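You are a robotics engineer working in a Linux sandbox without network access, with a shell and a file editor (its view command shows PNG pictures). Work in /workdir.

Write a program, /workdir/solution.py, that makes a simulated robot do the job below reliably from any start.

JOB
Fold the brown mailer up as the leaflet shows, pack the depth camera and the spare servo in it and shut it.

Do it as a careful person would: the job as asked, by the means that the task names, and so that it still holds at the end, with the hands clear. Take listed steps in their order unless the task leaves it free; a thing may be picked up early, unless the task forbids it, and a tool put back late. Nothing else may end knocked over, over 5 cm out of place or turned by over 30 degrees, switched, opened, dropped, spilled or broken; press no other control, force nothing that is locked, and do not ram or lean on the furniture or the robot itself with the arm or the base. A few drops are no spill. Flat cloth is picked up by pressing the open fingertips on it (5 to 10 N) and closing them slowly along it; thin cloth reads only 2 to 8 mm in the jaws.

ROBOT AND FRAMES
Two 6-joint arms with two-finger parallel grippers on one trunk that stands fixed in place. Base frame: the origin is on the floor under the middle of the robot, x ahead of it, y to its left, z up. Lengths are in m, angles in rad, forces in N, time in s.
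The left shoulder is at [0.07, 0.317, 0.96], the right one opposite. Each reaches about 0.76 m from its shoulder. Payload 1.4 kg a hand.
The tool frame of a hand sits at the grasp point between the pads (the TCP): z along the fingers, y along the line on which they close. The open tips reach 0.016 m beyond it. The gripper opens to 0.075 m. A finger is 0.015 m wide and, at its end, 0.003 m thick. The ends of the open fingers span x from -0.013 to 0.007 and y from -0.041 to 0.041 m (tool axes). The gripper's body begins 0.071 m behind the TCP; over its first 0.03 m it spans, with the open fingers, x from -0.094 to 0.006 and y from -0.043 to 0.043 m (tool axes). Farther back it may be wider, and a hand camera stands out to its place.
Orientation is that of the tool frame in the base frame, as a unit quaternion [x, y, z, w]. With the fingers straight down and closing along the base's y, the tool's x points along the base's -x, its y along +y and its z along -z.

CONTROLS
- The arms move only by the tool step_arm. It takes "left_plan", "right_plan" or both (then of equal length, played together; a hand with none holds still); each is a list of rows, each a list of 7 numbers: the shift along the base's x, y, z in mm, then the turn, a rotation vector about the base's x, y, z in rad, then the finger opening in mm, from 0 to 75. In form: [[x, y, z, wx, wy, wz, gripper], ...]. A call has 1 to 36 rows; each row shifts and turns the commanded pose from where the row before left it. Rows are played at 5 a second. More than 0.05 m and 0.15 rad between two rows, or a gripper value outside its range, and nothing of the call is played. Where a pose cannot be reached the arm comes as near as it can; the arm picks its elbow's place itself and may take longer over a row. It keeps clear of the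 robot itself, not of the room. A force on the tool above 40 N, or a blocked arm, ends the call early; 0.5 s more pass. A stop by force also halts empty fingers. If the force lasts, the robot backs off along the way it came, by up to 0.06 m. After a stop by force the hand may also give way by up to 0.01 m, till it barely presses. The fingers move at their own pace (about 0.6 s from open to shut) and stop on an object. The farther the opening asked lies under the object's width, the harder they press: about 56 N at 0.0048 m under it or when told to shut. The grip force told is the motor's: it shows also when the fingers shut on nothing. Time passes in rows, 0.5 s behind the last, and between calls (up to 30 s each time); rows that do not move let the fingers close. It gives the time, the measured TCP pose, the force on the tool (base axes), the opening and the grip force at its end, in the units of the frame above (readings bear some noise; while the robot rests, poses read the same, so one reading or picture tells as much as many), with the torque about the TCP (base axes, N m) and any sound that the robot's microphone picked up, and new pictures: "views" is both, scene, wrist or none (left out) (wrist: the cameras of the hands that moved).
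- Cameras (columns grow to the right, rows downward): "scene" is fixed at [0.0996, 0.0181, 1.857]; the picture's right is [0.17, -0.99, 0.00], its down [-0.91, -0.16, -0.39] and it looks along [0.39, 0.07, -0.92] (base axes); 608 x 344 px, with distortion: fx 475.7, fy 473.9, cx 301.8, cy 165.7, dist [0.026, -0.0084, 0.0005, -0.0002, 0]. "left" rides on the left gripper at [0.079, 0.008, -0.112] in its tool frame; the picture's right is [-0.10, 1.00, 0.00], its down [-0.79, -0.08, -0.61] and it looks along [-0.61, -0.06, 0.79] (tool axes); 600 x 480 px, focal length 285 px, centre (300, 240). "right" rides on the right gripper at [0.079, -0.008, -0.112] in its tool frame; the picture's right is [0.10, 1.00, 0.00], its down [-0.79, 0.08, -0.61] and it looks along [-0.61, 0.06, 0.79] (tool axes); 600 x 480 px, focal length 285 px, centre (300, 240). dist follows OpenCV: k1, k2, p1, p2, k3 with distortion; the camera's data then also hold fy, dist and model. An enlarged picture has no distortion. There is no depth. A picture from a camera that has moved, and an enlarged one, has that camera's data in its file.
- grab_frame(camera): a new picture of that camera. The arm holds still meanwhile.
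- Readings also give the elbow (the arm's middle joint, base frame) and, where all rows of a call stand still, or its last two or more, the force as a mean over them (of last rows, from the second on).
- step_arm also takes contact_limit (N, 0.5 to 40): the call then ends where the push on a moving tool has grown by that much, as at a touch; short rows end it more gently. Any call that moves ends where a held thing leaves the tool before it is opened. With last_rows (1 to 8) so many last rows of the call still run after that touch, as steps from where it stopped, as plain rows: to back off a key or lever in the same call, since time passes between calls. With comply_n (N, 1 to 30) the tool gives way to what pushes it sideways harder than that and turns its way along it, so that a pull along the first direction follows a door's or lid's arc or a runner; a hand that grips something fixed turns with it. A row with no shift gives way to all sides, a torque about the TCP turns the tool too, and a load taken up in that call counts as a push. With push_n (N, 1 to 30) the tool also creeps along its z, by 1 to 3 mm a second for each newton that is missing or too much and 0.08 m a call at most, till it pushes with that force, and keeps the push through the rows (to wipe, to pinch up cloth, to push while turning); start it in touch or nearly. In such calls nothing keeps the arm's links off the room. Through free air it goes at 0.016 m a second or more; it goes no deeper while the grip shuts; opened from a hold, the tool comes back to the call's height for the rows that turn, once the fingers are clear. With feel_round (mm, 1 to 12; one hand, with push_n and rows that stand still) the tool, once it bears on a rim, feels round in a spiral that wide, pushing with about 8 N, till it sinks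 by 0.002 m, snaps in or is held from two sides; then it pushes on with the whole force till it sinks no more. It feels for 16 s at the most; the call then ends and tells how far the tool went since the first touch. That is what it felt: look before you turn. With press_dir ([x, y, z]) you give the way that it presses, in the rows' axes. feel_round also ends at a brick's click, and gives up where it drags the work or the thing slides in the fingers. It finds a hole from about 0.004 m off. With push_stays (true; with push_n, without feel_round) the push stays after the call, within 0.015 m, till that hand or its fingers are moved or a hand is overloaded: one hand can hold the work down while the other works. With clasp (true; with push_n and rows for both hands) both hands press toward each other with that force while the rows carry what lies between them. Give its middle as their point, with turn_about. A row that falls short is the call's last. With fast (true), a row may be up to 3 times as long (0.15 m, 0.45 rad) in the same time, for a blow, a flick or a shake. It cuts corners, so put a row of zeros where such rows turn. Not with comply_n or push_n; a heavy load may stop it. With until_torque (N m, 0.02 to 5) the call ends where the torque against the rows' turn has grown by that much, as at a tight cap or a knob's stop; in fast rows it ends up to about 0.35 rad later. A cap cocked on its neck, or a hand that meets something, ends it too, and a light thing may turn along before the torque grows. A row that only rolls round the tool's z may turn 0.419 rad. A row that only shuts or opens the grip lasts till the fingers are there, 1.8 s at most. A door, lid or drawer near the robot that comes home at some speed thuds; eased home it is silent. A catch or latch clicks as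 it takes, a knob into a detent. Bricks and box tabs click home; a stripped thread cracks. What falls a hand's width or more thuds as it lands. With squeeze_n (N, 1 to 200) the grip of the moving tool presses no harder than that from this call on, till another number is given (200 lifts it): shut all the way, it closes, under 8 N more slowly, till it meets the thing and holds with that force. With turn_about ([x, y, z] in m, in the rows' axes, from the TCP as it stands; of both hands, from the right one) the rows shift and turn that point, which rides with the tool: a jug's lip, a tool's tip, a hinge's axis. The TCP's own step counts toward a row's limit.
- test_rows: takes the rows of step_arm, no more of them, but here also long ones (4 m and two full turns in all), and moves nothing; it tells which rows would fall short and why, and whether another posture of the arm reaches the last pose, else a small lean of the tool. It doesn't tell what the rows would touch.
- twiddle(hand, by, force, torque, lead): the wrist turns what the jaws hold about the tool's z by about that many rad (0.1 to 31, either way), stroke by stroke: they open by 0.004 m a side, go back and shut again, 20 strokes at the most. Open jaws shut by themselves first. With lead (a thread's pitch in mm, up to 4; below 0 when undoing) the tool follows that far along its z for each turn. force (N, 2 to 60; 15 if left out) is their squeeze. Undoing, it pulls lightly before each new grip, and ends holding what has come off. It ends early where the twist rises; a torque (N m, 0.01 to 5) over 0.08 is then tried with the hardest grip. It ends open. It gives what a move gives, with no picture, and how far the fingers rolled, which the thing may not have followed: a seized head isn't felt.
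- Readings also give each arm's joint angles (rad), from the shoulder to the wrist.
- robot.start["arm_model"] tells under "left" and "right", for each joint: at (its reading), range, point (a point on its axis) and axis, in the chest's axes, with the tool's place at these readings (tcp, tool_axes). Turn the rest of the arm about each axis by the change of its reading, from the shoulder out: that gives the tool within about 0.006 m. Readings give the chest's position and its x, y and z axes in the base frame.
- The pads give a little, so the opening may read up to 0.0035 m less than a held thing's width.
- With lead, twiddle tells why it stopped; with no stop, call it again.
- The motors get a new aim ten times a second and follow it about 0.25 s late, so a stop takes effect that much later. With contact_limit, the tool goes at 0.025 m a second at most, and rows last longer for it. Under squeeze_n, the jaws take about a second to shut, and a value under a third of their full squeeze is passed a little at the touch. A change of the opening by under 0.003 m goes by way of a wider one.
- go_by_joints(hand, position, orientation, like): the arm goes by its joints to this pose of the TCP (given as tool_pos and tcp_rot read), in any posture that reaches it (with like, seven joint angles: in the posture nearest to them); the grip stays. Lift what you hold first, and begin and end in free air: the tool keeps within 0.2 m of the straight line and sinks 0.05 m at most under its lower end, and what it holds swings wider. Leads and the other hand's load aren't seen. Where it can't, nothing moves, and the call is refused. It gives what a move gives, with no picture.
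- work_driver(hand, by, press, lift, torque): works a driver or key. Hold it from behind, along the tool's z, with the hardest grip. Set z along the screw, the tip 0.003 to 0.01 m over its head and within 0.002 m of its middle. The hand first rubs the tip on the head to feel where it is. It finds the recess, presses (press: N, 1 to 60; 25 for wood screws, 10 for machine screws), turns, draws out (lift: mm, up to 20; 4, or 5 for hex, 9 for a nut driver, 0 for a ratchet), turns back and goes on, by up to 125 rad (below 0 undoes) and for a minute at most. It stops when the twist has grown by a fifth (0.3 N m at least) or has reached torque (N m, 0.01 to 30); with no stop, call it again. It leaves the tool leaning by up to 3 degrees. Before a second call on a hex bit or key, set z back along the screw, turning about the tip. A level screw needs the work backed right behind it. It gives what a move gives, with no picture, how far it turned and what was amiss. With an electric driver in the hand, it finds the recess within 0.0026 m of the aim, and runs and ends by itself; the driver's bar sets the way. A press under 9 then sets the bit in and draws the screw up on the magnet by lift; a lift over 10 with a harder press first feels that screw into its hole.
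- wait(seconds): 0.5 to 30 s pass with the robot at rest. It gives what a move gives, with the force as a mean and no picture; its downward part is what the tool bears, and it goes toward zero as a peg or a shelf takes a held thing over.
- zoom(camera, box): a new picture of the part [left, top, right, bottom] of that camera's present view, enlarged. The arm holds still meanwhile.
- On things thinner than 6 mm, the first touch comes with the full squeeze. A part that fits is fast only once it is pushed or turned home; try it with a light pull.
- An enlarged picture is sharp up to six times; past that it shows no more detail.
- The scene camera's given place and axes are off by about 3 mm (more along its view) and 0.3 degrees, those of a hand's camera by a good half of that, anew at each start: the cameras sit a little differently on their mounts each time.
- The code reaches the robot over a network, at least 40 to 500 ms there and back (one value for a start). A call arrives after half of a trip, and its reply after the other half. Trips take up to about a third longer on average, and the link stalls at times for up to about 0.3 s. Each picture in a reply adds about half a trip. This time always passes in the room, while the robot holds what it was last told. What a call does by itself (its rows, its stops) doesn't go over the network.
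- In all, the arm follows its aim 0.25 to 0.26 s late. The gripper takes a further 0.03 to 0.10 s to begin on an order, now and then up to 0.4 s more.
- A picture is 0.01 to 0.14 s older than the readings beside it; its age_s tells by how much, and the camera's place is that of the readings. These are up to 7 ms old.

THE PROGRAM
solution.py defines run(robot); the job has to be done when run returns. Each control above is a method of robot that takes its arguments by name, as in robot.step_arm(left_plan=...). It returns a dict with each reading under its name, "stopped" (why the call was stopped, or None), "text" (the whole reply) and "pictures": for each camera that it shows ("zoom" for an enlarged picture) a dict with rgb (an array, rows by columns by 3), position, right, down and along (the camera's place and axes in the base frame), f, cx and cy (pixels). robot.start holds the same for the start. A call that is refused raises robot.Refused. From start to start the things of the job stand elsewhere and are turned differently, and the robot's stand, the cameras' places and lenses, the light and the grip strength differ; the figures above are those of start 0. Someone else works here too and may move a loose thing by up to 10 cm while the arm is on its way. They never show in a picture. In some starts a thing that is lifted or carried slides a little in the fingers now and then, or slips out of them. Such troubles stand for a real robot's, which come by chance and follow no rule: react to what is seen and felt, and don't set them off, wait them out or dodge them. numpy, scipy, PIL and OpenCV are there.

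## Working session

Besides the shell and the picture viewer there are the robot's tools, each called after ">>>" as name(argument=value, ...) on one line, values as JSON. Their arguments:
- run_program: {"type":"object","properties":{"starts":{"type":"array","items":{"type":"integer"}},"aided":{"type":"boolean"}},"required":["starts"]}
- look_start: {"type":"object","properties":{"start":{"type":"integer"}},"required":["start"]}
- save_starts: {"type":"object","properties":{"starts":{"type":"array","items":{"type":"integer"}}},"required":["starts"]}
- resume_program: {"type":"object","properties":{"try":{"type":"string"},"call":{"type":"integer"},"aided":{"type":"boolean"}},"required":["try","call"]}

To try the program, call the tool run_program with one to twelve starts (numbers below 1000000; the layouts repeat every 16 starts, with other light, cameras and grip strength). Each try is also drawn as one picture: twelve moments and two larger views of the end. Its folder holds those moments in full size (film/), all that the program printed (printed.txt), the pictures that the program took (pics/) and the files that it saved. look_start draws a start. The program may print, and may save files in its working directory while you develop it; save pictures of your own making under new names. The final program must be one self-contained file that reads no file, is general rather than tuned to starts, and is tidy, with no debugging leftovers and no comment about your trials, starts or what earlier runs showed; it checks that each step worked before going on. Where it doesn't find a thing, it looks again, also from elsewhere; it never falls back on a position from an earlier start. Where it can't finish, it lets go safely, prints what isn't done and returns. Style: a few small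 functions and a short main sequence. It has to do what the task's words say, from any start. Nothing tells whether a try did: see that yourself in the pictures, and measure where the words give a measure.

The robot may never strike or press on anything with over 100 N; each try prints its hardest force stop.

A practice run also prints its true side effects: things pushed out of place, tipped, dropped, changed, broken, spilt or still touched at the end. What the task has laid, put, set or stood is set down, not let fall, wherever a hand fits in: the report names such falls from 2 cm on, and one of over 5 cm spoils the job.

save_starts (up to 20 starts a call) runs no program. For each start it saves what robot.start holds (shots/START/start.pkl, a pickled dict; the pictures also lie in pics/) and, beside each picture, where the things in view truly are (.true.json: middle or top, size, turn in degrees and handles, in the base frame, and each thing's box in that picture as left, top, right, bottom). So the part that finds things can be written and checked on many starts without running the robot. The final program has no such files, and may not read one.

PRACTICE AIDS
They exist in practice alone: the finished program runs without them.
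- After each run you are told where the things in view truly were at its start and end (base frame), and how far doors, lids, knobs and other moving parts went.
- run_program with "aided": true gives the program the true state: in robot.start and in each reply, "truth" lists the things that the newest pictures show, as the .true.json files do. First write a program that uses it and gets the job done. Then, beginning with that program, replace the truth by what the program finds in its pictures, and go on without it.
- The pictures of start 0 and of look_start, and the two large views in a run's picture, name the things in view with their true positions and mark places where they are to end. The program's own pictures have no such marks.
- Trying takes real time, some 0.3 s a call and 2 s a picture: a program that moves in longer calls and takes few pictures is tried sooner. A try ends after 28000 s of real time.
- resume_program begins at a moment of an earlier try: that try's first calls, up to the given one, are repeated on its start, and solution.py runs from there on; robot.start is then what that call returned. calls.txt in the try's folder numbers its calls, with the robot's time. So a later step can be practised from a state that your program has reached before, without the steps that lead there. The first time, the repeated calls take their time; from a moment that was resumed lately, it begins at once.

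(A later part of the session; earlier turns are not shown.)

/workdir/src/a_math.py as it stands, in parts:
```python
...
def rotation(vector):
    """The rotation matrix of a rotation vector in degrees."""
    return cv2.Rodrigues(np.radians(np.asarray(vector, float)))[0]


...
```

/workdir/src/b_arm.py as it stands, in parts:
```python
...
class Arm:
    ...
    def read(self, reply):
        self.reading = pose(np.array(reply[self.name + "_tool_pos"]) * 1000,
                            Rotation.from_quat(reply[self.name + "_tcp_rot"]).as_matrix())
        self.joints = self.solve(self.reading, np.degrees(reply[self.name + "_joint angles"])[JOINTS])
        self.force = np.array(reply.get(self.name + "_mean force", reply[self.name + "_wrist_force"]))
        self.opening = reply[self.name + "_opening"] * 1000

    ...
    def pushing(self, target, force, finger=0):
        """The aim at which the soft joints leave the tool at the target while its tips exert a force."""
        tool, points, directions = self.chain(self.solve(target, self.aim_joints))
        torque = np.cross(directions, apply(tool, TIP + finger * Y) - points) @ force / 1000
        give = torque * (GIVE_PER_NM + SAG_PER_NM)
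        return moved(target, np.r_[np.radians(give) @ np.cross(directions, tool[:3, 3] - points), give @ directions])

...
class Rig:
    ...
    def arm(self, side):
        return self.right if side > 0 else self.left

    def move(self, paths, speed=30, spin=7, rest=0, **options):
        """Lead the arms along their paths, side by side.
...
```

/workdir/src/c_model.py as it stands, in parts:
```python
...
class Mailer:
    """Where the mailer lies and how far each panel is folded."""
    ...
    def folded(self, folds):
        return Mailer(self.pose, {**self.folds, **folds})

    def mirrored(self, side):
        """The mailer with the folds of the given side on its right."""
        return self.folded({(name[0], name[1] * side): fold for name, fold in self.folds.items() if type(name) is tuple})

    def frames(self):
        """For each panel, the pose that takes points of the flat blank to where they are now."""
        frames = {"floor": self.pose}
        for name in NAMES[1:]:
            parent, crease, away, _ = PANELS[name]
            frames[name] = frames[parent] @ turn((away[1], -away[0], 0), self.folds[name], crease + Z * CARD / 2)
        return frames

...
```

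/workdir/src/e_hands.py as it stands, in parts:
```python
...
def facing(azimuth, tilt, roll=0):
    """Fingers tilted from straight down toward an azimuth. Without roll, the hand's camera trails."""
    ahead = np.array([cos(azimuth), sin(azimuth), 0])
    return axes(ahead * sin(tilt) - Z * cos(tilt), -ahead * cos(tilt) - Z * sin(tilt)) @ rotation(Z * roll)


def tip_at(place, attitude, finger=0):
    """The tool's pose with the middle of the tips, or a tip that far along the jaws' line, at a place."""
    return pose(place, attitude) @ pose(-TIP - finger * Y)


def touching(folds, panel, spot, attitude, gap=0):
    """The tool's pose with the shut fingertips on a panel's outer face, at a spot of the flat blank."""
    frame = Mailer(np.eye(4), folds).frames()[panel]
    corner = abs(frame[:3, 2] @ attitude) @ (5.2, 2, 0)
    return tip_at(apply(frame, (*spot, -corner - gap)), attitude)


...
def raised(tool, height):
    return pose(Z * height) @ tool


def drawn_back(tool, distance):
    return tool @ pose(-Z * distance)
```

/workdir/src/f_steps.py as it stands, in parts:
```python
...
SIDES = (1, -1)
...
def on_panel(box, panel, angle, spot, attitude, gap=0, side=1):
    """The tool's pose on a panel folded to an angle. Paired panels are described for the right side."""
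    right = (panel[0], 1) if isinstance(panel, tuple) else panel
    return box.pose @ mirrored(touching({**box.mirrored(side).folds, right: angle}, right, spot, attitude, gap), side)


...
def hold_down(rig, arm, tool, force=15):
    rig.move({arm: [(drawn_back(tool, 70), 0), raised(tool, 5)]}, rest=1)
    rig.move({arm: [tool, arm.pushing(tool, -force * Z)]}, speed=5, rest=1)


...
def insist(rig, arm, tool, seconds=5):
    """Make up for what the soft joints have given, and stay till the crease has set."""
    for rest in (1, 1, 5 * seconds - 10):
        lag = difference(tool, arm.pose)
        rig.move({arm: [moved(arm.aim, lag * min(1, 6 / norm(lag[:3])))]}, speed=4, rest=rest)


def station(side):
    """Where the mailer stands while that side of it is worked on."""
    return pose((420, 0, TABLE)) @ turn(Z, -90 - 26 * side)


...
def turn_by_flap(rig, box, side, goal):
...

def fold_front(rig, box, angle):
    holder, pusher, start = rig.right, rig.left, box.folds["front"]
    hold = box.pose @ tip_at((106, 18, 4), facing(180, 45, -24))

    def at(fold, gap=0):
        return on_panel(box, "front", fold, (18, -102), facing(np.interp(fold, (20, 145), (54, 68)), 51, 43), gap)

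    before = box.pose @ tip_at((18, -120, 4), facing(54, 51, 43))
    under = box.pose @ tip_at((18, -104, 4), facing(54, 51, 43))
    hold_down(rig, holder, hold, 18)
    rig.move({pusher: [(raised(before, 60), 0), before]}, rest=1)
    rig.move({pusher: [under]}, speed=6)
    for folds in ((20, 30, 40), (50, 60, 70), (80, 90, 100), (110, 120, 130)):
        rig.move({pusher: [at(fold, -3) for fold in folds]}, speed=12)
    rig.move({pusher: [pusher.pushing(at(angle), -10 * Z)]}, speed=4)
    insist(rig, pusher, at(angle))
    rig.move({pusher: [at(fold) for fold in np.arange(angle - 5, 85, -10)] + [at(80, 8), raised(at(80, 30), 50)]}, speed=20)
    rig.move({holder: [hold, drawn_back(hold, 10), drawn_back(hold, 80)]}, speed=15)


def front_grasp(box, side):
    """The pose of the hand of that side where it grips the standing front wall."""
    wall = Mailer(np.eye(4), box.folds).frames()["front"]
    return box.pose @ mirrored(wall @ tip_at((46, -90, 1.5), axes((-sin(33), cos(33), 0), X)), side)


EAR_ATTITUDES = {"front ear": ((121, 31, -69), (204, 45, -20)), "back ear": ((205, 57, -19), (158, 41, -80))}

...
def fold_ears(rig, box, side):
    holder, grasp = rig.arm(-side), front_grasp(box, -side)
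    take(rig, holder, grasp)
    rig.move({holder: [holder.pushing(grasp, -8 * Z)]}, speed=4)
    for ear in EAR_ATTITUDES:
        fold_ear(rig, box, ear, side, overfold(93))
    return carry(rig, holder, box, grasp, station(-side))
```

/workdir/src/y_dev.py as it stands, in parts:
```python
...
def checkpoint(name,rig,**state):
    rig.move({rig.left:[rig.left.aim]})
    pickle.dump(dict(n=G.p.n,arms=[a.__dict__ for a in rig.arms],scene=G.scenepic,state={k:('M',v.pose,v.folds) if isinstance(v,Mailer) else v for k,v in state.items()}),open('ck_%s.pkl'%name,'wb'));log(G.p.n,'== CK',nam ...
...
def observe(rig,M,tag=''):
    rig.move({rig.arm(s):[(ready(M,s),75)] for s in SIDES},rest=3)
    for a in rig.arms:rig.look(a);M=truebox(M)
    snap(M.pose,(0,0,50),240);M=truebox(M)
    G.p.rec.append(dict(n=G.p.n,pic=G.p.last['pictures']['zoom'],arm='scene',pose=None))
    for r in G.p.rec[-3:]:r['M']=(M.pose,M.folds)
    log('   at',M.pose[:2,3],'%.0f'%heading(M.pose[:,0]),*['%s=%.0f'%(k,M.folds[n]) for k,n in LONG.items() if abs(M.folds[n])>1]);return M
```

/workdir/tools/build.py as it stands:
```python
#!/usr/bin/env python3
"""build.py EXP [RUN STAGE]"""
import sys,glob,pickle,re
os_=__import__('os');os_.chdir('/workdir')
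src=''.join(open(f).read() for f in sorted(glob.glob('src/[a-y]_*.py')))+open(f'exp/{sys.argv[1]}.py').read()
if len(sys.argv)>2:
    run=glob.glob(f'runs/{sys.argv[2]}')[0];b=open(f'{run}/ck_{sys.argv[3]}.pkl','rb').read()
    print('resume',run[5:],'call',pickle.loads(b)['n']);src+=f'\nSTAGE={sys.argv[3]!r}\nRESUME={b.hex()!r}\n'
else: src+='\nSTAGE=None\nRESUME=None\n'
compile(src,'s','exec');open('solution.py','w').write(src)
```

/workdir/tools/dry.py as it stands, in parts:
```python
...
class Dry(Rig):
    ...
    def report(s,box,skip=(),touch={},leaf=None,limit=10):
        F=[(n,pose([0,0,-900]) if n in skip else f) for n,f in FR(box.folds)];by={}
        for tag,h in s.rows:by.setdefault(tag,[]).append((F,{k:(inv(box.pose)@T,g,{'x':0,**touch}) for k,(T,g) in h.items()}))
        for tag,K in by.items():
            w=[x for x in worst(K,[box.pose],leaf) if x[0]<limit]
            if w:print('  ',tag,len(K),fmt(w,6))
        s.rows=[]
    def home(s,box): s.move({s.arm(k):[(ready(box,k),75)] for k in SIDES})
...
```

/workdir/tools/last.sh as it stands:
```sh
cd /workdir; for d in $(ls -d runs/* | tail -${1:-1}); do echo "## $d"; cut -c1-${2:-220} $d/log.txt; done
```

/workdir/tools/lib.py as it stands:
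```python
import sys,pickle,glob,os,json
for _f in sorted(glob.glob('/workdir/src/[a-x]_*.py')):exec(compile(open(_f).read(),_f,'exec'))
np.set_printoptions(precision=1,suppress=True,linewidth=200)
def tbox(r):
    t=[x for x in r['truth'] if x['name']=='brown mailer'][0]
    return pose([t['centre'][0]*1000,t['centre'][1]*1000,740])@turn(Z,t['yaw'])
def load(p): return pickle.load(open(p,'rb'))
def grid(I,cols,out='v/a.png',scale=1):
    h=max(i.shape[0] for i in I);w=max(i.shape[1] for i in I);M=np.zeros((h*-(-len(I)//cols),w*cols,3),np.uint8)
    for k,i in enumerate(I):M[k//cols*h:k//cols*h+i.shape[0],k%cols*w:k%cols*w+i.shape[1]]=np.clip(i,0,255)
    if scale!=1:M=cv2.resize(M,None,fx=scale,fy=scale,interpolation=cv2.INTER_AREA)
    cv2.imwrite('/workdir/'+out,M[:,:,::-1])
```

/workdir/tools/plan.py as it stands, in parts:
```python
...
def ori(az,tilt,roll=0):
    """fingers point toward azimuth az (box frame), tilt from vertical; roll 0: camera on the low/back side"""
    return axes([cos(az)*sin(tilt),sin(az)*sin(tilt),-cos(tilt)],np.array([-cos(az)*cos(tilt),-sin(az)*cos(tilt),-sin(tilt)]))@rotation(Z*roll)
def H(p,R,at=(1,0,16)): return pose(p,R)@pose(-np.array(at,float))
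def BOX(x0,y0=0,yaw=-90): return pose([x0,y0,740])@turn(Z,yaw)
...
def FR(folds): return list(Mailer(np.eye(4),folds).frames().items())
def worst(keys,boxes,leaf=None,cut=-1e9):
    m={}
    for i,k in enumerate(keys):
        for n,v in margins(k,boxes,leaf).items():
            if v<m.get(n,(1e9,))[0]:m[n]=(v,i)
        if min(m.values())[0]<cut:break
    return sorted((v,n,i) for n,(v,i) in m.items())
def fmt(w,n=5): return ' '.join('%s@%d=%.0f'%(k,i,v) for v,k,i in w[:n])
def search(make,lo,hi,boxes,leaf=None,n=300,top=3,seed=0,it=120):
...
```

```bash
cd /workdir && tools/last.sh
```

```text
## runs/026_start11
173 turn_by_ r(225 -43 261) F=15 LB=-14 RB=-14
174 take r(6 43 191)F(4 -5 -1)g45.0 B=86
175 take r(5 46 191)g2.0 B=87
176 carry r(5 53 193)g2.0 d(5 -11 -21) tilt1 B=85
177 let_go r(5 54 190)g30.0
178 let_go r(28 46 232)g30.0
179 turn_by_ r(224 53 263)g30.0
180 observe r(229 47 174) l(-179 -142 171)
183 snap
   at [411.   2.] -115 flap=19 B=88 F=15 LB=-14 RB=-14
184 == CK S t=727
185 hold_dow r(108 13 11) flap=19
186 hold_dow r(105 15 2)F(0 -0 16)
187 fold_fro l(18 -124 3)
188 fold_fro l(20 -107 5)F(-3 -11 11) F=11
189 fold_fro l(20 -101 25) tilt1 F=30
190 fold_fro l(20 -96 36) d(0 14 -4) tilt3 F=39 Ro=3
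191 fold_fro l(23 -90 43)F(-2 -9 3) d(1 28 -8) tilt3 B=83 F=51
192 fold_fro l(22 -98 31)F(-2 -8 6) d(4 33 -10) F=39 Ro=-0
193 fold_fro l(26 -110 6) d(1 4 -2) F=16
194 insist l(26 -109 6)
195 insist l(25 -109 7)
196 insist l(24 -109 8)
197 fold_fro l(61 -150 101) F=22 RF=1
198 fold_fro r(142 7 64)
199 observe r(188 58 173) l(-101 -283 171)
202 snap
   at [465. -56.] -140 flap=19 B=83 F=22 LB=-14 RB=-14 RF=1
203 == CK f t=760
204 !! left hand out of reach, approached as far as the arm can: row 14 (row 14: joint 6 at its end (1 is at the shoulder); short by 0.012 m and 0.122 rad)
,**k);r=G.p.last;f=sys._getframe(1)
  File "solution.py", line 216, in move
    self.play({arm: rows[arm][first:first + 36] for arm in paths}, options)
    ~~~~~~~~~^^^^^^^^^^^^^^^^^^^^^^^^^^^^^^^^^^^^^^^^^^^^^^^^^^^^^^^^^^^^^^
  File "solution.py", line 682, in play
    ok=_play(self,rows,options)
  File "solution.py", line 226, in play
    raise Failed(self.reply["stopped"] or "a pose is out of reach")
<run_path>.Failed: a pose is out of reach

end t=764
```

```bash
cd /workdir && python3 - <<'E'
s=open('/workdir/src/f_steps.py').read()
a=s.index("def fold_front");b=s.index("def front_grasp")
s=s[:a]+'''def fold_front(rig, box, near, angle):
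    holder, pusher = rig.arm(near), rig.arm(-near)
    hold = box.place(tip_at((-15, 38, 4), facing(270, 45, 90)), near)
    scoop = facing(90, 57, -90)

    def at(fold, gap=0):
        return on_panel(box, "front", fold, (-25, -102), facing(90, np.interp(fold, (90, 135), (57, 35)), -90), gap, near)

    rig.move({pusher: [(box.place(tip_at((-25, -135, 50), scoop), near), 0), box.place(tip_at((-25, -122, 3.5), scoop), near)]})
    hold_down(rig, holder, hold, 18)
    rig.move({pusher: [box.place(tip_at((-25, -101, 3.5), scoop), near)]}, speed=5)
    for folds in np.array_split(np.linspace(20, angle, 13), 3):
        rig.move({pusher: [at(fold, -3) for fold in folds]}, speed=12)
    insist(rig, pusher, at(angle))
    rig.move({pusher: [at(fold) for fold in np.arange(angle - 5, 75, -10)] + [at(72, 8), drawn_back(at(72, 8), 70)]}, speed=20)
    rig.move({holder: [hold, drawn_back(hold, 10), drawn_back(hold, 80)]}, speed=15)


def fold_back(rig, box, near, angle, alone=108):
    holder, pusher = rig.arm(-near), rig.arm(near)
    hold = box.place(tip_at((0, 20, 4), facing(90, 28, -90)), near)
    scoop = facing(270, 57, 90)

    def by_flap(fold, bend, gap=0):
        folds = {"back": fold, "lid": bend, "flap": box.folds["flap"] + bend / 2}
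        return box.place(touching(folds, "flap", (0, 253), scoop, gap), near)

    def at(fold, gap=0):
        tilt, way = np.interp(fold, (45, 90, 130), (82, 55, 35)), np.interp(fold, (45, 90), (122, 110))
        return on_panel(box, "back", fold, (0, way), facing(270, tilt, 90), gap, near)

    rig.move({pusher: [(box.place(tip_at((0, 285, 50), scoop), near), 0), box.place(tip_at((0, 278, 3.5), scoop), near)]})
    hold_down(rig, holder, hold, 15)
    rig.move({pusher: [box.place(tip_at((0, 252, 3.5), scoop), near)]}, speed=5)
    rig.move({pusher: [by_flap(fold, min(fold * 0.8, 10)) for fold in range(5, 96, 5)]}, speed=15, rest=20)
    rig.move({pusher: [by_flap(fold, 0, max(0, 15 - fold / 4)) for fold in range(100, 30, -10)]}, speed=25)
    rig.move({pusher: [drawn_back(at(43, 8), 130), at(43, 8)]})
    rig.move({pusher: [at(fold, -3) for fold in np.linspace(50, alone, 7)]}, speed=12, rest=10)
    rig.move({pusher: [pusher.pushing(at(alone, -3), -5 * Z)]}, speed=4)
    rig.move({holder: [hold, drawn_back(hold, 10)]}, speed=5)
    rig.move({holder: [drawn_back(hold, 85), box.place(tip_at((0, -170, 100), facing(90, 28, -90)), near)]})
    rig.move({pusher: [pusher.pushing(at(fold), -6 * Z) for fold in np.linspace(alone + 5, angle, 7)]}, speed=8)
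    insist(rig, pusher, at(angle))
    rig.move({pusher: [at(fold) for fold in np.arange(angle - 5, 80, -10)] + [at(75, 8), drawn_back(at(75, 8), 70)]}, speed=20)


'''+s[b:]
s=s.replace('''    return box.pose @ mirrored(touching({**box.mirrored(side).folds, right: angle}, right, spot, attitude, gap), side)''','''    return box.place(touching({**box.mirrored(side).folds, right: angle}, right, spot, attitude, gap), side)''')
s=s.replace("(drawn_back(tool, 70), 0), raised(tool, 5)]","(drawn_back(tool, 95), 0), drawn_back(tool, 30), raised(tool, 5)]")
open('/workdir/src/f_steps.py','w').write(s)
s=open('/workdir/src/c_model.py').read()
s=s.replace('''    def frames(self):''','''    def place(self, tool, side=1):
        """A tool pose in the mailer's frame, meant for its right side, as it is in the room for the given side."""
        return self.pose @ np.diag([side, 1, 1, 1]) @ tool @ np.diag([1, side, 1, 1])

    def frames(self):''')
open('/workdir/src/c_model.py','w').write(s)
E
cat > tools/d1.py <<'E'
exec(open('/workdir/tools/dry.py').read())
for x0 in 345,440:
    b=Mailer(BOX(x0,85,180),{'front':15,'flap':17});r=Dry(b)
    print('front');fold_front(r,b,1,140);r.home(b);r.report(b,skip=['front',('front ear',1),('front ear',-1)],touch={'floor':40},leaf=215)
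    b=b.folded({'front':82});print('back');fold_back(r,b,1,145);r.home(b);r.report(b,skip=['back','lid','flap',('wing',1),('wing',-1)],touch={'floor':40},leaf=215)
for t in 100,105,110:print(t,fmt(worst([(FR({'back':t,'flap':17,'front':82}),{-1:(tip_at((0,20,4),facing(90,28,-90)),0,{'floor':40})})],[])))
print(fmt(worst([(FR({'back':95,'lid':10,'flap':22,'front':82}),{-1:(tip_at((0,20,4),facing(90,28,-90)),0,{'floor':40})})],[])))
E
python3 tools/d1.py
cat > exp/e8.py <<'E'
def experiment(rig,stage,M=None):
    L,R=rig.arms
    if stage=='p2':
        fold_front(rig,M,1,138);M=observe(rig,M);checkpoint('F',rig,M=M);stage='F'
    if stage=='F':
        fold_back(rig,M,1,145);M=observe(rig,M);checkpoint('A',rig,M=M);stage='A'
    if stage=='A':
        assert M.folds['back']>80
        M=turn_by_flap(rig,M,1,station(1));M=observe(rig,M);checkpoint('S',rig,M=M);stage='S'
    for s in SIDES:M=observe(rig,fold_ears(rig,M,s));checkpoint('ears%d'%s,rig,M=M)
E
python3 tools/build.py e8 019_start11 p2
```

```text
front
   fold_front:78 14 Ltable@13=10
   hold_down:25 17 Ltable@0=10
   hold_down:26 3 Ltable@0=10
   fold_front:80 5 Ltable@0=10
back
   fold_back:101 14 Rtable@13=10
   hold_down:25 16 L(frontear,-1)@14=2 Lfront@14=2 Rtable@0=10
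   hold_down:26 3 Lfront@0=-1 L(frontear,-1)@0=1 Rtable@0=10
   fold_back:103 6 Lfront@0=-1 L(frontear,-1)@0=1 Rtable@0=10
   fold_back:104 59 Lfront@0=-1 L(frontear,-1)@0=1
   fold_back:105 13 Lfront@0=-1 L(frontear,-1)@0=1
   fold_back:106 9 Rj5@4=-4 Lfront@0=-1 L(frontear,-1)@0=1 Rtable@8=10
   fold_back:107 20 Lfront@0=-1 L(frontear,-1)@0=1 arms@10=6 Rj5@0=8
   fold_back:108 1 Lfront@0=-1 L(frontear,-1)@0=1 arms@0=6
   fold_back:109 3 Lfront@0=-1 L(frontear,-1)@1=-0 arms@0=6
front
   fold_front:78 14 Ltable@13=10
   hold_down:25 17 Ltable@0=10
   hold_down:26 3 Ltable@0=10
   fold_front:80 5 Ltable@0=10
back
   fold_back:101 14 Rtable@13=10
   hold_down:25 16 L(frontear,-1)@14=2 Lfront@14=2 Rtable@0=10
   hold_down:26 3 Lfront@0=-1 L(frontear,-1)@0=1 Rtable@0=10
   fold_back:103 6 Lfront@0=-1 L(frontear,-1)@0=1 Rtable@0=10
   fold_back:104 59 Lfront@0=-1 L(frontear,-1)@0=1
   fold_back:105 13 Lfront@0=-1 L(frontear,-1)@0=1
   fold_back:106 9 Rj5@4=-4 Lfront@0=-1 L(frontear,-1)@0=1 Rtable@8=10
   fold_back:107 20 Lfront@0=-1 L(frontear,-1)@0=1 Rj5@0=4 arms@10=6
   fold_back:108 1 Lfront@0=-1 L(frontear,-1)@0=1 arms@0=6
   fold_back:109 3 Lfront@0=-1 L(frontear,-1)@1=-0 arms@0=6
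100 Lfront@0=-1 L(frontear,-1)@0=1 L(wing,-1)@0=11 Llid@0=11 Lback@0=27
105 Lfront@0=-1 L(frontear,-1)@0=1 L(wing,-1)@0=3 Llid@0=3 Lflap@0=16
110 L(wing,-1)@0=-1 Lflap@0=-1 Lfront@0=-1 Llid@0=-1 L(frontear,-1)@0=1
Lfront@0=-1 L(frontear,-1)@0=1 L(wing,-1)@0=14 Llid@0=14 Lflap@0=22
resume 019_start11 call 98
```

```bash
cd /workdir && sed -i 's/(0, 20, 4), facing(90, 28, -90)/(0, 24, 4), facing(90, 31, -90)/; s/(0, -170, 100), facing(90, 28, -90)/(0, -170, 100), facing(90, 31, -90)/' src/f_steps.py && python3 tools/build.py e8 019_start11 p2
```

```text
resume 019_start11 call 98
```

>>> resume_program(try="019_start11", call=98, aided=true)

```text
start 11: the program ran to its end; ended at 227 s after 25 calls; force stops 0; side effects: mailer is still touched; mailer front is still touched; picture: runs/027_start11/film.png
truly, at the start (base frame, m): brown mailer middle [0.416, -0.017, 0.741], turned -96.0 degrees; depth camera middle [0.358, -0.314, 0.749], turned -64.0 degrees; brown mailer inside top [0.42, -0.017, 0.743], turned -96.0 degrees; spare servo middle [0.383, 0.296, 0.75], turned 124.0 degrees; brown mailer left front ear middle [0.347, 0.094, 0.741], turned to -0.0 degrees (shut 90.0, open 0.0); brown mailer left outer wall middle [0.429, 0.097, 0.741], turned to -0.0 degrees (shut 90.0, open 0.0); brown mailer front wall middle [0.335, -0.008, 0.741], turned to 0.0 degrees (shut 90.0, open 0.0); brown mailer left wall top middle [0.432, 0.13, 0.741], turned to -0.0 degrees (shut 90.0, open 0.0); brown mailer left inner wall middle [0.436, 0.163, 0.741], turned to -0.0 degrees (shut 90.0, open 0.0); brown mailer right front ear middle [0.325, -0.11, 0.741], turned to -0.0 degrees (shut 90.0, open 0.0); brown mailer left back ear middle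 [0.508, 0.076, 0.741], turned to 0.0 degrees (shut 90.0, open 0.0); brown mailer right outer wall middle [0.404, -0.13, 0.741], turned to -0.0 degrees (shut 90.0, open 0.0); brown mailer right wall top middle [0.4, -0.164, 0.741], turned to -0.0 degrees (shut 90.0, open 0.0); brown mailer back wall middle [0.498, -0.026, 0.741], turned to -0.0 degrees (shut 90.0, open 0.0); brown mailer right inner wall middle [0.397, -0.196, 0.741], turned to -0.0 degrees (shut 90.0, open 0.0); brown mailer right back ear middle [0.485, -0.127, 0.741], turned to 0.0 degrees (shut 90.0, open 0.0)
truly, at the end (base frame, m): brown mailer middle [0.372, 0.084, 0.741], turned -167.0 degrees; depth camera middle [0.358, -0.314, 0.749], turned -64.0 degrees; brown mailer inside top [0.373, 0.08, 0.743], turned -167.0 degrees; spare servo middle [0.395, 0.273, 0.75], turned 125.0 degrees; brown mailer back wall middle [0.388, 0.013, 0.764], turned to 47.3 degrees (shut 90.0, open 0.0); brown mailer front wall middle [0.359, 0.142, 0.771], turned to 74.7 degrees (shut 90.0, open 0.0); brown mailer tuck flap middle [0.41, -0.082, 0.886], turned to 18.9 degrees (shut 90.0, open 0.0); brown mailer right outer wall middle [0.261, 0.058, 0.741], turned to -0.1 degrees (shut 90.0, open 0.0); brown mailer left outer wall middle [0.483, 0.109, 0.742], turned to 0.1 degrees (shut 90.0, open 0.0); brown mailer right back ear middle [0.288, -0.008, 0.763], turned to 0.5 degrees (shut 90.0, open 0.0); brown mailer left back ear middle [0.488, 0.037, 0.763], turned to 0.3 degrees (shut 90.0, open 0.0); brown mailer lid middle [0.4, -0.039, 0.824], turned to 1.0 degrees (shut 90.0, open 0.0); brown mailer right front ear middle [0.259, 0.119, 0.769], turned to -1.2 degrees (shut 90.0, open 0.0); brown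 mailer left front ear middle [0.459, 0.165, 0.769], turned to -1.2 degrees (shut 90.0, open 0.0); brown mailer right wall top middle [0.228, 0.051, 0.741], turned to -0.0 degrees (shut 90.0, open 0.0); brown mailer left wall top middle [0.516, 0.117, 0.742], turned to 0.1 degrees (shut 90.0, open 0.0)
truly, parts that move: brown mailer left front ear turns from 90 (shut) to 0 (open) degrees: -0 at the start, -1.2 to 0.1 on the way, -1.2 at the end; brown mailer left outer wall turns from 90 (shut) to 0 (open) degrees: -0 at the start, -0 to 0.7 on the way, 0.1 at the end; brown mailer front wall turns from 90 (shut) to 0 (open) degrees: 0 at the start, 0 to 134.9 on the way, 74.7 at the end; brown mailer left wall top turns from 90 (shut) to 0 (open) degrees: -0 at the start, -0 to 0.1 on the way, 0.1 at the end; brown mailer left inner wall turns from 90 (shut) to 0 (open) degrees: -0 at the start, -0 to -0 on the way, -0 at the end; brown mailer right front ear turns from 90 (shut) to 0 (open) degrees: -0 at the start, -1.2 to 0.1 on the way, -1.2 at the end; brown mailer left back ear turns from 90 (shut) to 0 (open) degrees: 0 at the start, 0 to 0.3 on the way, 0.3 at the end; brown mailer right outer wall turns from 90 (shut) to 0 (open) degrees: -0 at the start, -0.2 to -0 on the way, -0.1 at the end
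EXC
```

```bash
cd /workdir && tools/last.sh
```

```text
## runs/027_start11
99 fold_fro l(-22 -123 9)F(1 -1 8) F=15 flap=17
100 hold_dow r(-12 38 13)
101 hold_dow r(-10 38 -2)F(-1 5 21)
102 fold_fro l(-26 -101 9)F(-1 -5 6) F=18
103 fold_fro l(-25 -84 38) tilt1 B=1 F=47
104 fold_fro l(-23 -48 46) tilt4 B=4 F=90
105 fold_fro l(-24 -17 36) B=0 F=134
106 insist l(-24 -16 35)F(5 -5 4)
107 insist l(-24 -16 36)
108 insist l(-24 -16 36)
109 fold_fro l(-30 -138 80) F=78
110 fold_fro r(-17 93 58)
111 observe r(89 208 171) l(-11 -229 170)
114 snap
   at [372.  84.] -167 flap=17 F=78 LF=-1 RF=-1
115 == CK F t=197
116 fold_bac r(3 278 6)
117 hold_dow l(3 22 11)
118 hold_dow l(4 20 -0)F(-1 -4 21) F=75
119 fold_bac r(4 253 3)F(-5 8 -1)
121 fold_bac r(3 -3 195) B=94 flap=24 lid=10
122 fold_bac r(-1 202 135) B=47 flap=19 lid=1
123 !! right hand out of reach, approached as far as the arm can: row 4 (row 4: joint 4 at its end (1 is at the shoulder); short by 0.02 m and 0.087 rad)
,**k);r=G.p.last;f=sys._getframe(1)
  File "solution.py", line 216, in move
    self.play({arm: rows[arm][first:first + 36] for arm in paths}, options)
    ~~~~~~~~~^^^^^^^^^^^^^^^^^^^^^^^^^^^^^^^^^^^^^^^^^^^^^^^^^^^^^^^^^^^^^^
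  File "solution.py", line 712, in play
    ok=_play(self,rows,options)
  File "solution.py", line 226, in play
    raise Failed(self.reply["stopped"] or "a pose is out of reach")
<run_path>.Failed: a pose is out of reach

end t=226
```

```bash
cd /workdir && sed -i 's/drawn_back(at(43, 8), 130)/drawn_back(at(43, 8), 60)/; s/(82, 55, 35)/(78, 55, 35)/; s/(-15, 38, 4), facing(270, 45, 90)/(-15, 22, 4), facing(270, 45, 90)/; s/(0, 24, 4), facing(90, 31/(0, 27, 4), facing(90, 31/' src/f_steps.py && python3 tools/build.py e8 027_start11 F
```

```text
resume 027_start11 call 115
```

>>> resume_program(try="027_start11", call=115, aided=true)

```text
start 11: the program ran to its end; ended at 255 s after 22 calls; force stops 0; side effects: none; picture: runs/028_start11/film.png
truly, at the start (base frame, m): brown mailer middle [0.416, -0.017, 0.741], turned -96.0 degrees; depth camera middle [0.358, -0.314, 0.749], turned -64.0 degrees; brown mailer inside top [0.42, -0.017, 0.743], turned -96.0 degrees; spare servo middle [0.383, 0.296, 0.75], turned 124.0 degrees; brown mailer left front ear middle [0.347, 0.094, 0.741], turned to -0.0 degrees (shut 90.0, open 0.0); brown mailer left outer wall middle [0.429, 0.097, 0.741], turned to -0.0 degrees (shut 90.0, open 0.0); brown mailer front wall middle [0.335, -0.008, 0.741], turned to 0.0 degrees (shut 90.0, open 0.0); brown mailer left wall top middle [0.432, 0.13, 0.741], turned to -0.0 degrees (shut 90.0, open 0.0); brown mailer left inner wall middle [0.436, 0.163, 0.741], turned to -0.0 degrees (shut 90.0, open 0.0); brown mailer right front ear middle [0.325, -0.11, 0.741], turned to -0.0 degrees (shut 90.0, open 0.0); brown mailer left back ear middle [0.508, 0.076, 0.741], turned to 0.0 degrees (shut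 90.0, open 0.0); brown mailer right outer wall middle [0.404, -0.13, 0.741], turned to -0.0 degrees (shut 90.0, open 0.0); brown mailer right wall top middle [0.4, -0.164, 0.741], turned to -0.0 degrees (shut 90.0, open 0.0); brown mailer back wall middle [0.498, -0.026, 0.741], turned to -0.0 degrees (shut 90.0, open 0.0); brown mailer right inner wall middle [0.397, -0.196, 0.741], turned to -0.0 degrees (shut 90.0, open 0.0); brown mailer right back ear middle [0.485, -0.127, 0.741], turned to 0.0 degrees (shut 90.0, open 0.0)
truly, at the end (base frame, m): brown mailer middle [0.342, 0.177, 0.741], turned -162.0 degrees; depth camera middle [0.358, -0.314, 0.749], turned -64.0 degrees; brown mailer inside top [0.343, 0.173, 0.743], turned -162.0 degrees; spare servo middle [0.391, 0.284, 0.75], turned 121.0 degrees; brown mailer front wall middle [0.323, 0.232, 0.771], turned to 77.2 degrees (shut 90.0, open 0.0); brown mailer left front ear middle [0.421, 0.265, 0.77], turned to -1.2 degrees (shut 90.0, open 0.0); brown mailer tuck flap middle [0.388, 0.037, 0.901], turned to 17.2 degrees (shut 90.0, open 0.0); brown mailer right lid wing middle [0.288, 0.04, 0.834], turned to 0.4 degrees (shut 90.0, open 0.0); brown mailer right front ear middle [0.226, 0.2, 0.77], turned to -1.2 degrees (shut 90.0, open 0.0); brown mailer lid middle [0.377, 0.07, 0.834], turned to 0.7 degrees (shut 90.0, open 0.0); brown mailer left outer wall middle [0.45, 0.213, 0.742], turned to 0.0 degrees (shut 90.0, open 0.0); brown mailer left wall top middle [0.482, 0.223, 0.742], turned to 0.1 degrees (shut 90.0, open 0.0); brown mailer back wall middle [0.363, 0.112, 0.767], turned to 56.2 degrees (shut 90.0, open 0.0); brown mailer left back ear middle [0.46, 0.145, 0.766], turned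 to 0.3 degrees (shut 90.0, open 0.0); brown mailer left lid wing middle [0.467, 0.1, 0.834], turned to -0.1 degrees (shut 90.0, open 0.0); brown mailer left inner wall middle [0.513, 0.234, 0.742], turned to -0.0 degrees (shut 90.0, open 0.0)
truly, parts that move: brown mailer left front ear turns from 90 (shut) to 0 (open) degrees: -0 at the start, -1.2 to 0.1 on the way, -1.2 at the end; brown mailer left outer wall turns from 90 (shut) to 0 (open) degrees: -0 at the start, -0 to 0.7 on the way, 0 at the end; brown mailer front wall turns from 90 (shut) to 0 (open) degrees: 0 at the start, 0 to 134.9 on the way, 77.2 at the end; brown mailer left wall top turns from 90 (shut) to 0 (open) degrees: -0 at the start, -0 to 0.1 on the way, 0.1 at the end; brown mailer left inner wall turns from 90 (shut) to 0 (open) degrees: -0 at the start, -0 to -0 on the way, -0 at the end; brown mailer right front ear turns from 90 (shut) to 0 (open) degrees: -0 at the start, -1.2 to 0.1 on the way, -1.2 at the end; brown mailer left back ear turns from 90 (shut) to 0 (open) degrees: 0 at the start, 0 to 0.3 on the way, 0.3 at the end; brown mailer right outer wall turns from 90 (shut) to 0 (open) degrees: -0 at the start, -0.6 to -0 on the way, -0.6 at the end
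EXC
```

```bash
cd /workdir && tools/last.sh
```

```text
## runs/028_start11
116 fold_bac r(3 278 6) F=78 flap=17
117 hold_dow l(3 25 11)
118 hold_dow l(4 23 -0)F(0 -7 21)
119 fold_bac r(4 253 2)F(-6 4 -3)
121 fold_bac r(4 -3 196) B=93 flap=24 lid=10
122 fold_bac r(-1 202 135) B=47 flap=19 lid=1
123 fold_bac r(8 112 37)
124 fold_bac r(2 31 58) B=109 flap=17 lid=-1
125 fold_bac r(1 36 51) B=107 lid=0
126 fold_bac l(0 53 12) d(-1 -31 1) tilt2 B=69
127 fold_bac l(-8 -133 98) d(1 -9 1) B=67
128 fold_bac r(5 107 27)F(7 3 2) d(5 -57 3) B=58
129 insist r(2 106 30)
130 insist r(4 105 31)
131 insist r(2 102 36)F(-7 -2 -3) tilt1
132 fold_bac r(12 237 88) B=56
133 observe r(110 298 170) l(-33 -128 170)
136 snap
   at [342. 177.] -162 flap=17 B=56 F=77 LF=-1 RF=-1
137 == CK A t=255
ceback (most recent call last):
  File "solution.py", line 728, in run
    try: experiment(rig,STAGE,**({k:Mailer(*v[1:]) if isinstance(v,tuple) else v for k,v in ck['state'].items()} if ck else {}))
         ~~~~~~~~~~^^^^^^^^^^^^^^^^^^^^^^^^^^^^^^^^^^^^^^^^^^^^^^^^^^^^^^^^^^^^^^^^^^^^^^^^^^^^^^^^^^^^^^^^^^^^^^^^^^^^^^^^^^^^^
  File "solution.py", line 771, in experiment
    assert M.folds['back']>80
           ^^^^^^^^^^^^^^^^^^
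AssertionError

end t=255
```

```bash
cd /workdir
cat > tools/p3.py <<'E'
exec(open('/workdir/tools/plan.py').read())
ths=(20,90,120,138)
for yaw,y0,xs,back in eval(sys.argv[1]):
    f=lambda th:{'back':back,'front':th,'flap':17};FF=[FR(f(th)) for th in ths]
    Bs=[BOX(x,y0,yaw) for x in xs];print(yaw,y0,xs,back)
    search(lambda hx,hy,a,b,c,t2:[(F,{1:(H((hx,hy,2),rotation(X*a)@ori(180,b,c)),0,{'floor':30}),-1:(touching(f(th),'front',(-22,-102),ori(90,np.interp(th,(90,135),(57,t2)),-90)),0,{'x':0,'front':70})}) for i,(F,th) in enumerate(zip(FF,ths))],(25,5,-10,5,-25,35),(50,25,15,48,25,55),Bs,n=100,it=150,top=2)
E
(python3 tools/p3.py "[(-168,70,(345,440),78),(-168,70,(345,440),85)]" & python3 tools/p3.py "[(-168,40,(345,440),82),(-160,40,(345,440),82)]" > /tmp/o2; wait; cat /tmp/o2)
```

```text
-168 70 (345, 440) 78
[36. 20.  4. 11.  3. 55.] Rfront@3=8 Rlid@0=9 arms@3=11 Rreach@0=14 R(wing,1)@0=17 Rback@0=19
[34. 22.  6. 13.  4. 55.] Rfront@3=8 Rlid@0=9 arms@3=12 R(wing,1)@0=15 Rreach@0=16 Rback@0=19
-168 70 (345, 440) 85
[34. 18.  6. 13.  3. 55.] Rlid@0=4 Rfront@3=5 arms@3=6 R(wing,1)@0=12 Rreach@0=14 Rflap@0=15
[26. 25. 10. 14. 16. 49.] Rlid@0=-1 Rfront@3=7 Rflap@0=10 R(wing,1)@0=11 Rback@0=11 arms@3=13
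-168 40 (345, 440) 82
[38. 19.  6. 12.  3. 55.] Rlid@0=6 Rfront@3=6 arms@3=8 R(wing,1)@0=12 Rback@0=18 Rbody@0=19
[28. 22.  7. 15.  4. 55.] Rlid@0=5 Rfront@3=7 arms@3=9 R(wing,1)@0=15 Rback@0=17 Ltable@0=22
-160 40 (345, 440) 82
[36. 18.  5. 13.  3. 55.] Rfront@3=6 Rlid@0=6 arms@3=9 R(wing,1)@0=13 Rback@0=18 Rflap@0=22
[35. 19.  6. 12.  3. 55.] Rlid@0=6 Rfront@3=6 arms@3=8 R(wing,1)@0=14 Rback@0=18 Rflap@0=22
```

```bash
cd /workdir && python3 - <<'E'
s=open('/workdir/src/f_steps.py').read()
a=s.index("def fold_front");b=s.index("def front_grasp")
s=s[:a]+'''def fold_back(rig, box, near, angle):
    holder, pusher = rig.arm(-near), rig.arm(near)
    hold, *way_out = [box.place(tip_at((0, y, z), facing(90, 47, -90)), near)
                      for y, z in ((-14, 4), (-24, 9), (-125, 40), (-185, 45))]
    above, before, under = [box.place(tip_at((0, y, z), facing(270, 57, 90)), near)
                            for y, z in ((285, 50), (278, 3.5), (252, 3.5))]

    def by_flap(fold, bend, gap=0):
        folds = {"back": fold, "lid": bend, "flap": box.folds["flap"] + bend / 2}
        return box.place(touching(folds, "flap", (0, 253), facing(270, 57, 90), gap), near)

    def at(fold, gap=-2):
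        tilt, way = np.interp(fold, (45, 90, 130), (78, 55, 35)), np.interp(fold, (45, 90), (122, 110))
        return on_panel(box, "back", fold, (0, way), facing(270, tilt, 90), gap, near)

    rig.move({pusher: [(above, 0), before]})
    hold_down(rig, holder, hold, 15)
    rig.move({pusher: [under]}, speed=5)
    rig.move({pusher: [by_flap(fold, min(fold * 0.8, 10)) for fold in range(5, 96, 5)]}, speed=15, rest=20)
    rig.move({pusher: [by_flap(fold, 0, max(0, 15 - fold / 4)) for fold in range(100, 30, -10)]}, speed=25)
    rig.move({pusher: [drawn_back(at(43, 8), 60), at(43, 8)]})
    rig.move({pusher: [at(fold) for fold in np.linspace(50, 132, 9)]}, speed=12, rest=10)
    rig.move({holder: [hold, *way_out]}, speed=20)
    rig.move({pusher: [pusher.pushing(at(angle), -6 * Z)]}, speed=4)
    insist(rig, pusher, at(angle))
    rig.move({pusher: [at(fold, 0) for fold in np.arange(angle - 5, 75, -10)] + [at(72, 8), drawn_back(at(72, 8), 70)]}, speed=20)


def fold_front(rig, box, near, angle):
    holder, pusher = rig.arm(near), rig.arm(-near)
    *way_in, hold = [box.place(tip_at(place, rotation(6 * X) @ facing(180, 13, 3)), near)
                     for place in ((130, 130, 190), (150, 50, 190), (110, -25, 140), (35, 20, 4))]
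    above, before, under = [box.place(tip_at((-22, y, z), facing(90, 57, -90)), near)
                            for y, z in ((-135, 50), (-122, 3.5), (-101, 3.5))]

    def at(fold, gap=-2):
        return on_panel(box, "front", fold, (-22, -102), facing(90, 57, -90), gap, near)

    rig.move({pusher: [(above, 0), before], holder: [(tool, 0) for tool in way_in]})
    hold_down(rig, holder, hold, 20)
    rig.move({pusher: [under]}, speed=5)
    for folds in np.array_split(np.linspace(20, angle, 13), 3):
        rig.move({pusher: [at(fold) for fold in folds]}, speed=12)
    insist(rig, pusher, at(angle))
    rig.move({pusher: [at(fold, 0) for fold in np.arange(angle - 5, 75, -10)] + [at(72, 8), drawn_back(at(72, 8), 90)]}, speed=20)
    rig.move({holder: [hold, drawn_back(hold, 10), drawn_back(hold, 95), *way_in[::-1]]})


'''+s[b:]
open('/workdir/src/f_steps.py','w').write(s)
E
cat > tools/d1.py <<'E'
exec(open('/workdir/tools/dry.py').read())
for x0 in 345,440:
    b=Mailer(BOX(x0,70,-168),{'front':15,'flap':17});r=Dry(b)
    print('back');fold_back(r,b,1,141);r.home(b);r.report(b,skip=['back','lid','flap',('wing',1),('wing',-1)],touch={'floor':40},leaf=215)
    b=b.folded({'back':82});print('front');fold_front(r,b,1,141);r.home(b);r.report(b,skip=['front',('front ear',1),('front ear',-1)],touch={'floor':40},leaf=215)
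E
python3 tools/d1.py
```

```text
back
   fold_back:85 13 Rleaf@10=-29 Rtable@12=10
   hold_down:25 18 Rleaf@0=-27 Rtable@0=10
   hold_down:26 3 Rleaf@0=-27 Lfront@0=8 L(frontear,-1)@0=8 Rtable@0=10
   fold_back:87 6 Rleaf@0=-25 Lfront@0=8 L(frontear,-1)@0=8 Rtable@0=10
   fold_back:88 59 Rleaf@0=-17 Lfront@0=8 L(frontear,-1)@0=8
   fold_back:89 13 Rleaf@12=7 Lfront@0=8 L(frontear,-1)@0=8
   fold_back:90 6 Rleaf@3=-11 Rj5@5=0 Lfront@0=8 L(frontear,-1)@0=8
   fold_back:91 23 Rj5@0=2 Lfront@0=8 L(frontear,-1)@0=8
   fold_back:92 12 Lfront@0=8 L(frontear,-1)@0=8 Lbase@10=9
   fold_back:93 3 Lbase@0=9
   insist:43 20 Lbase@0=9
   fold_back:95 12 Lbase@0=9
front
   fold_front:108 21 Ltable@16=10
   hold_down:25 8 Rlid@6=6 Ltable@0=10
   hold_down:26 3 Rlid@0=6 Ltable@0=10
   fold_front:110 5 Rlid@0=6 Ltable@0=10
   fold_front:112 14 Rlid@0=6 arms@13=9
   insist:43 20 Rlid@0=6 arms@2=9
   fold_front:114 13 Rlid@0=6
   fold_front:115 15 Rlid@0=6
back
   fold_back:85 13 Rleaf@10=-28 Rreach@10=-12 Rj4@10=-11 Rtable@12=10
   hold_down:25 18 Rleaf@0=-26 Rreach@0=-11 Rj4@0=-6 Rtable@0=10
   hold_down:26 3 Rleaf@0=-26 Rreach@0=-11 Rj4@0=-6 Lfront@0=8 L(frontear,-1)@0=8 Rtable@0=10
   fold_back:87 6 Rleaf@0=-24 Rreach@0=-10 Rj4@0=-5 Lfront@0=8 L(frontear,-1)@0=8 Rtable@0=10
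   fold_back:88 59 Rleaf@0=-17 Rreach@0=-5 Rj4@0=-1 Lfront@0=8 L(frontear,-1)@0=8
   fold_back:89 13 Rreach@12=1 Rj4@12=2 Rleaf@12=7 Lfront@0=8 L(frontear,-1)@0=8
   fold_back:90 6 Rleaf@3=-14 Rj4@3=-11 Rreach@3=-8 Rj5@5=0 Lfront@0=8 L(frontear,-1)@0=8
   fold_back:91 23 Rj5@0=1 Lfront@0=8 L(frontear,-1)@0=8 Rreach@12=9
   fold_back:92 12 Lfront@0=8 L(frontear,-1)@0=8 Rreach@0=9
   fold_back:93 3 Rreach@2=8
   insist:43 20 Rreach@0=8
   fold_back:95 12 Rreach@0=9
front
   fold_front:108 21 Ltable@16=10
   hold_down:25 8 Rlid@6=6 Ltable@0=10
   hold_down:26 3 Rlid@0=6 Ltable@0=10
   fold_front:110 5 Rlid@0=6 Ltable@0=10
   fold_front:112 14 Rlid@0=6 arms@13=9
   insist:43 20 Rlid@0=6 arms@2=9
   fold_front:114 13 Rlid@0=6
   fold_front:115 15 Rlid@0=6
```

```bash
cd /workdir && cat > exp/e8.py <<'E'
def experiment(rig,stage,M=None):
    L,R=rig.arms
    if stage=='p2':
        fold_back(rig,M,1,142);M=observe(rig,M);checkpoint('F',rig,M=M);stage='F'
    if stage=='F':
        assert M.folds['back']>75
        fold_front(rig,M,1,142);M=observe(rig,M);checkpoint('A',rig,M=M);stage='A'
    if stage=='A':
        assert M.folds['front']>70
        M=turn_by_flap(rig,M,1,station(1));M=observe(rig,M);checkpoint('S',rig,M=M);stage='S'
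    for s in SIDES:M=observe(rig,fold_ears(rig,M,s));checkpoint('ears%d'%s,rig,M=M)
E
python3 tools/build.py e8 019_start11 p2
```

```text
resume 019_start11 call 98
```

>>> resume_program(try="019_start11", call=98, aided=true)

```text
start 11: the program ran to its end; ended at 347 s after 88 calls; force stops 0; side effects: mailer front is still touched; picture: runs/029_start11/film.png
truly, at the start (base frame, m): brown mailer middle [0.416, -0.017, 0.741], turned -96.0 degrees; depth camera middle [0.358, -0.314, 0.749], turned -64.0 degrees; brown mailer inside top [0.42, -0.017, 0.743], turned -96.0 degrees; spare servo middle [0.383, 0.296, 0.75], turned 124.0 degrees; brown mailer left front ear middle [0.347, 0.094, 0.741], turned to -0.0 degrees (shut 90.0, open 0.0); brown mailer left outer wall middle [0.429, 0.097, 0.741], turned to -0.0 degrees (shut 90.0, open 0.0); brown mailer front wall middle [0.335, -0.008, 0.741], turned to 0.0 degrees (shut 90.0, open 0.0); brown mailer left wall top middle [0.432, 0.13, 0.741], turned to -0.0 degrees (shut 90.0, open 0.0); brown mailer left inner wall middle [0.436, 0.163, 0.741], turned to -0.0 degrees (shut 90.0, open 0.0); brown mailer right front ear middle [0.325, -0.11, 0.741], turned to -0.0 degrees (shut 90.0, open 0.0); brown mailer left back ear middle [0.508, 0.076, 0.741], turned to 0.0 degrees (shut 90.0, open 0.0); brown mailer right outer wall middle [0.404, -0.13, 0.741], turned to -0.0 degrees (shut 90.0, open 0.0); brown mailer right wall top middle [0.4, -0.164, 0.741], turned to -0.0 degrees (shut 90.0, open 0.0); brown mailer back wall middle [0.498, -0.026, 0.741], turned to -0.0 degrees (shut 90.0, open 0.0); brown mailer right inner wall middle [0.397, -0.196, 0.741], turned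 to -0.0 degrees (shut 90.0, open 0.0); brown mailer right back ear middle [0.485, -0.127, 0.741], turned to 0.0 degrees (shut 90.0, open 0.0)
truly, at the end (base frame, m): brown mailer middle [0.422, -0.002, 0.742], turned -67.0 degrees; depth camera middle [0.358, -0.314, 0.749], turned -64.0 degrees; brown mailer inside top [0.426, 0.0, 0.743], turned -67.0 degrees; spare servo middle [0.392, 0.273, 0.75], turned 124.0 degrees; brown mailer right front ear middle [0.422, -0.088, 0.774], turned to 92.7 degrees (shut 90.0, open 0.0); brown mailer front wall middle [0.37, -0.024, 0.771], turned to 79.8 degrees (shut 90.0, open 0.0); brown mailer right outer wall middle [0.468, -0.106, 0.742], turned to 0.1 degrees (shut 90.0, open 0.0); brown mailer left lid wing middle [0.448, 0.112, 0.851], turned to 0.2 degrees (shut 90.0, open 0.0); brown mailer left back ear middle [0.433, 0.115, 0.77], turned to -0.7 degrees (shut 90.0, open 0.0); brown mailer right wall top middle [0.481, -0.137, 0.742], turned to 1.1 degrees (shut 90.0, open 0.0); brown mailer right back ear middle [0.513, -0.074, 0.771], turned to 4.5 degrees (shut 90.0, open 0.0); brown mailer left inner wall middle [0.35, 0.164, 0.742], turned to -0.0 degrees (shut 90.0, open 0.0); brown mailer back wall middle [0.474, 0.021, 0.772], turned to 81.1 degrees (shut 90.0, open 0.0); brown mailer left wall top middle [0.364, 0.134, 0.742], turned to 0.1 degrees (shut 90.0, open 0.0); brown mailer left front ear middle [0.359, 0.057, 0.774], turned to 91.4 degrees (shut 90.0, open 0.0); brown mailer right lid wing middle [0.523, -0.061, 0.851], turned to 0.4 degrees (shut 90.0, open 0.0)
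truly, parts that move: brown mailer left front ear turns from 90 (shut) to 0 (open) degrees: -0 at the start, -7.7 to 156.5 on the way, 91.4 at the end; brown mailer left outer wall turns from 90 (shut) to 0 (open) degrees: -0 at the start, -0 to 2 on the way, 0.5 at the end; brown mailer front wall turns from 90 (shut) to 0 (open) degrees: 0 at the start, 0 to 138.6 on the way, 79.8 at the end; brown mailer left wall top turns from 90 (shut) to 0 (open) degrees: -0 at the start, -0 to 0.1 on the way, 0.1 at the end; brown mailer left inner wall turns from 90 (shut) to 0 (open) degrees: -0 at the start, -0 to -0 on the way, -0 at the end; brown mailer right front ear turns from 90 (shut) to 0 (open) degrees: -0 at the start, -7.7 to 159.3 on the way, 92.7 at the end; brown mailer left back ear turns from 90 (shut) to 0 (open) degrees: 0 at the start, -13.9 to 0.3 on the way, -0.7 at the end; brown mailer right outer wall turns from 90 (shut) to 0 (open) degrees: -0 at the start, -2.8 to 0.5 on the way, 0.1 at the end
EXC
```

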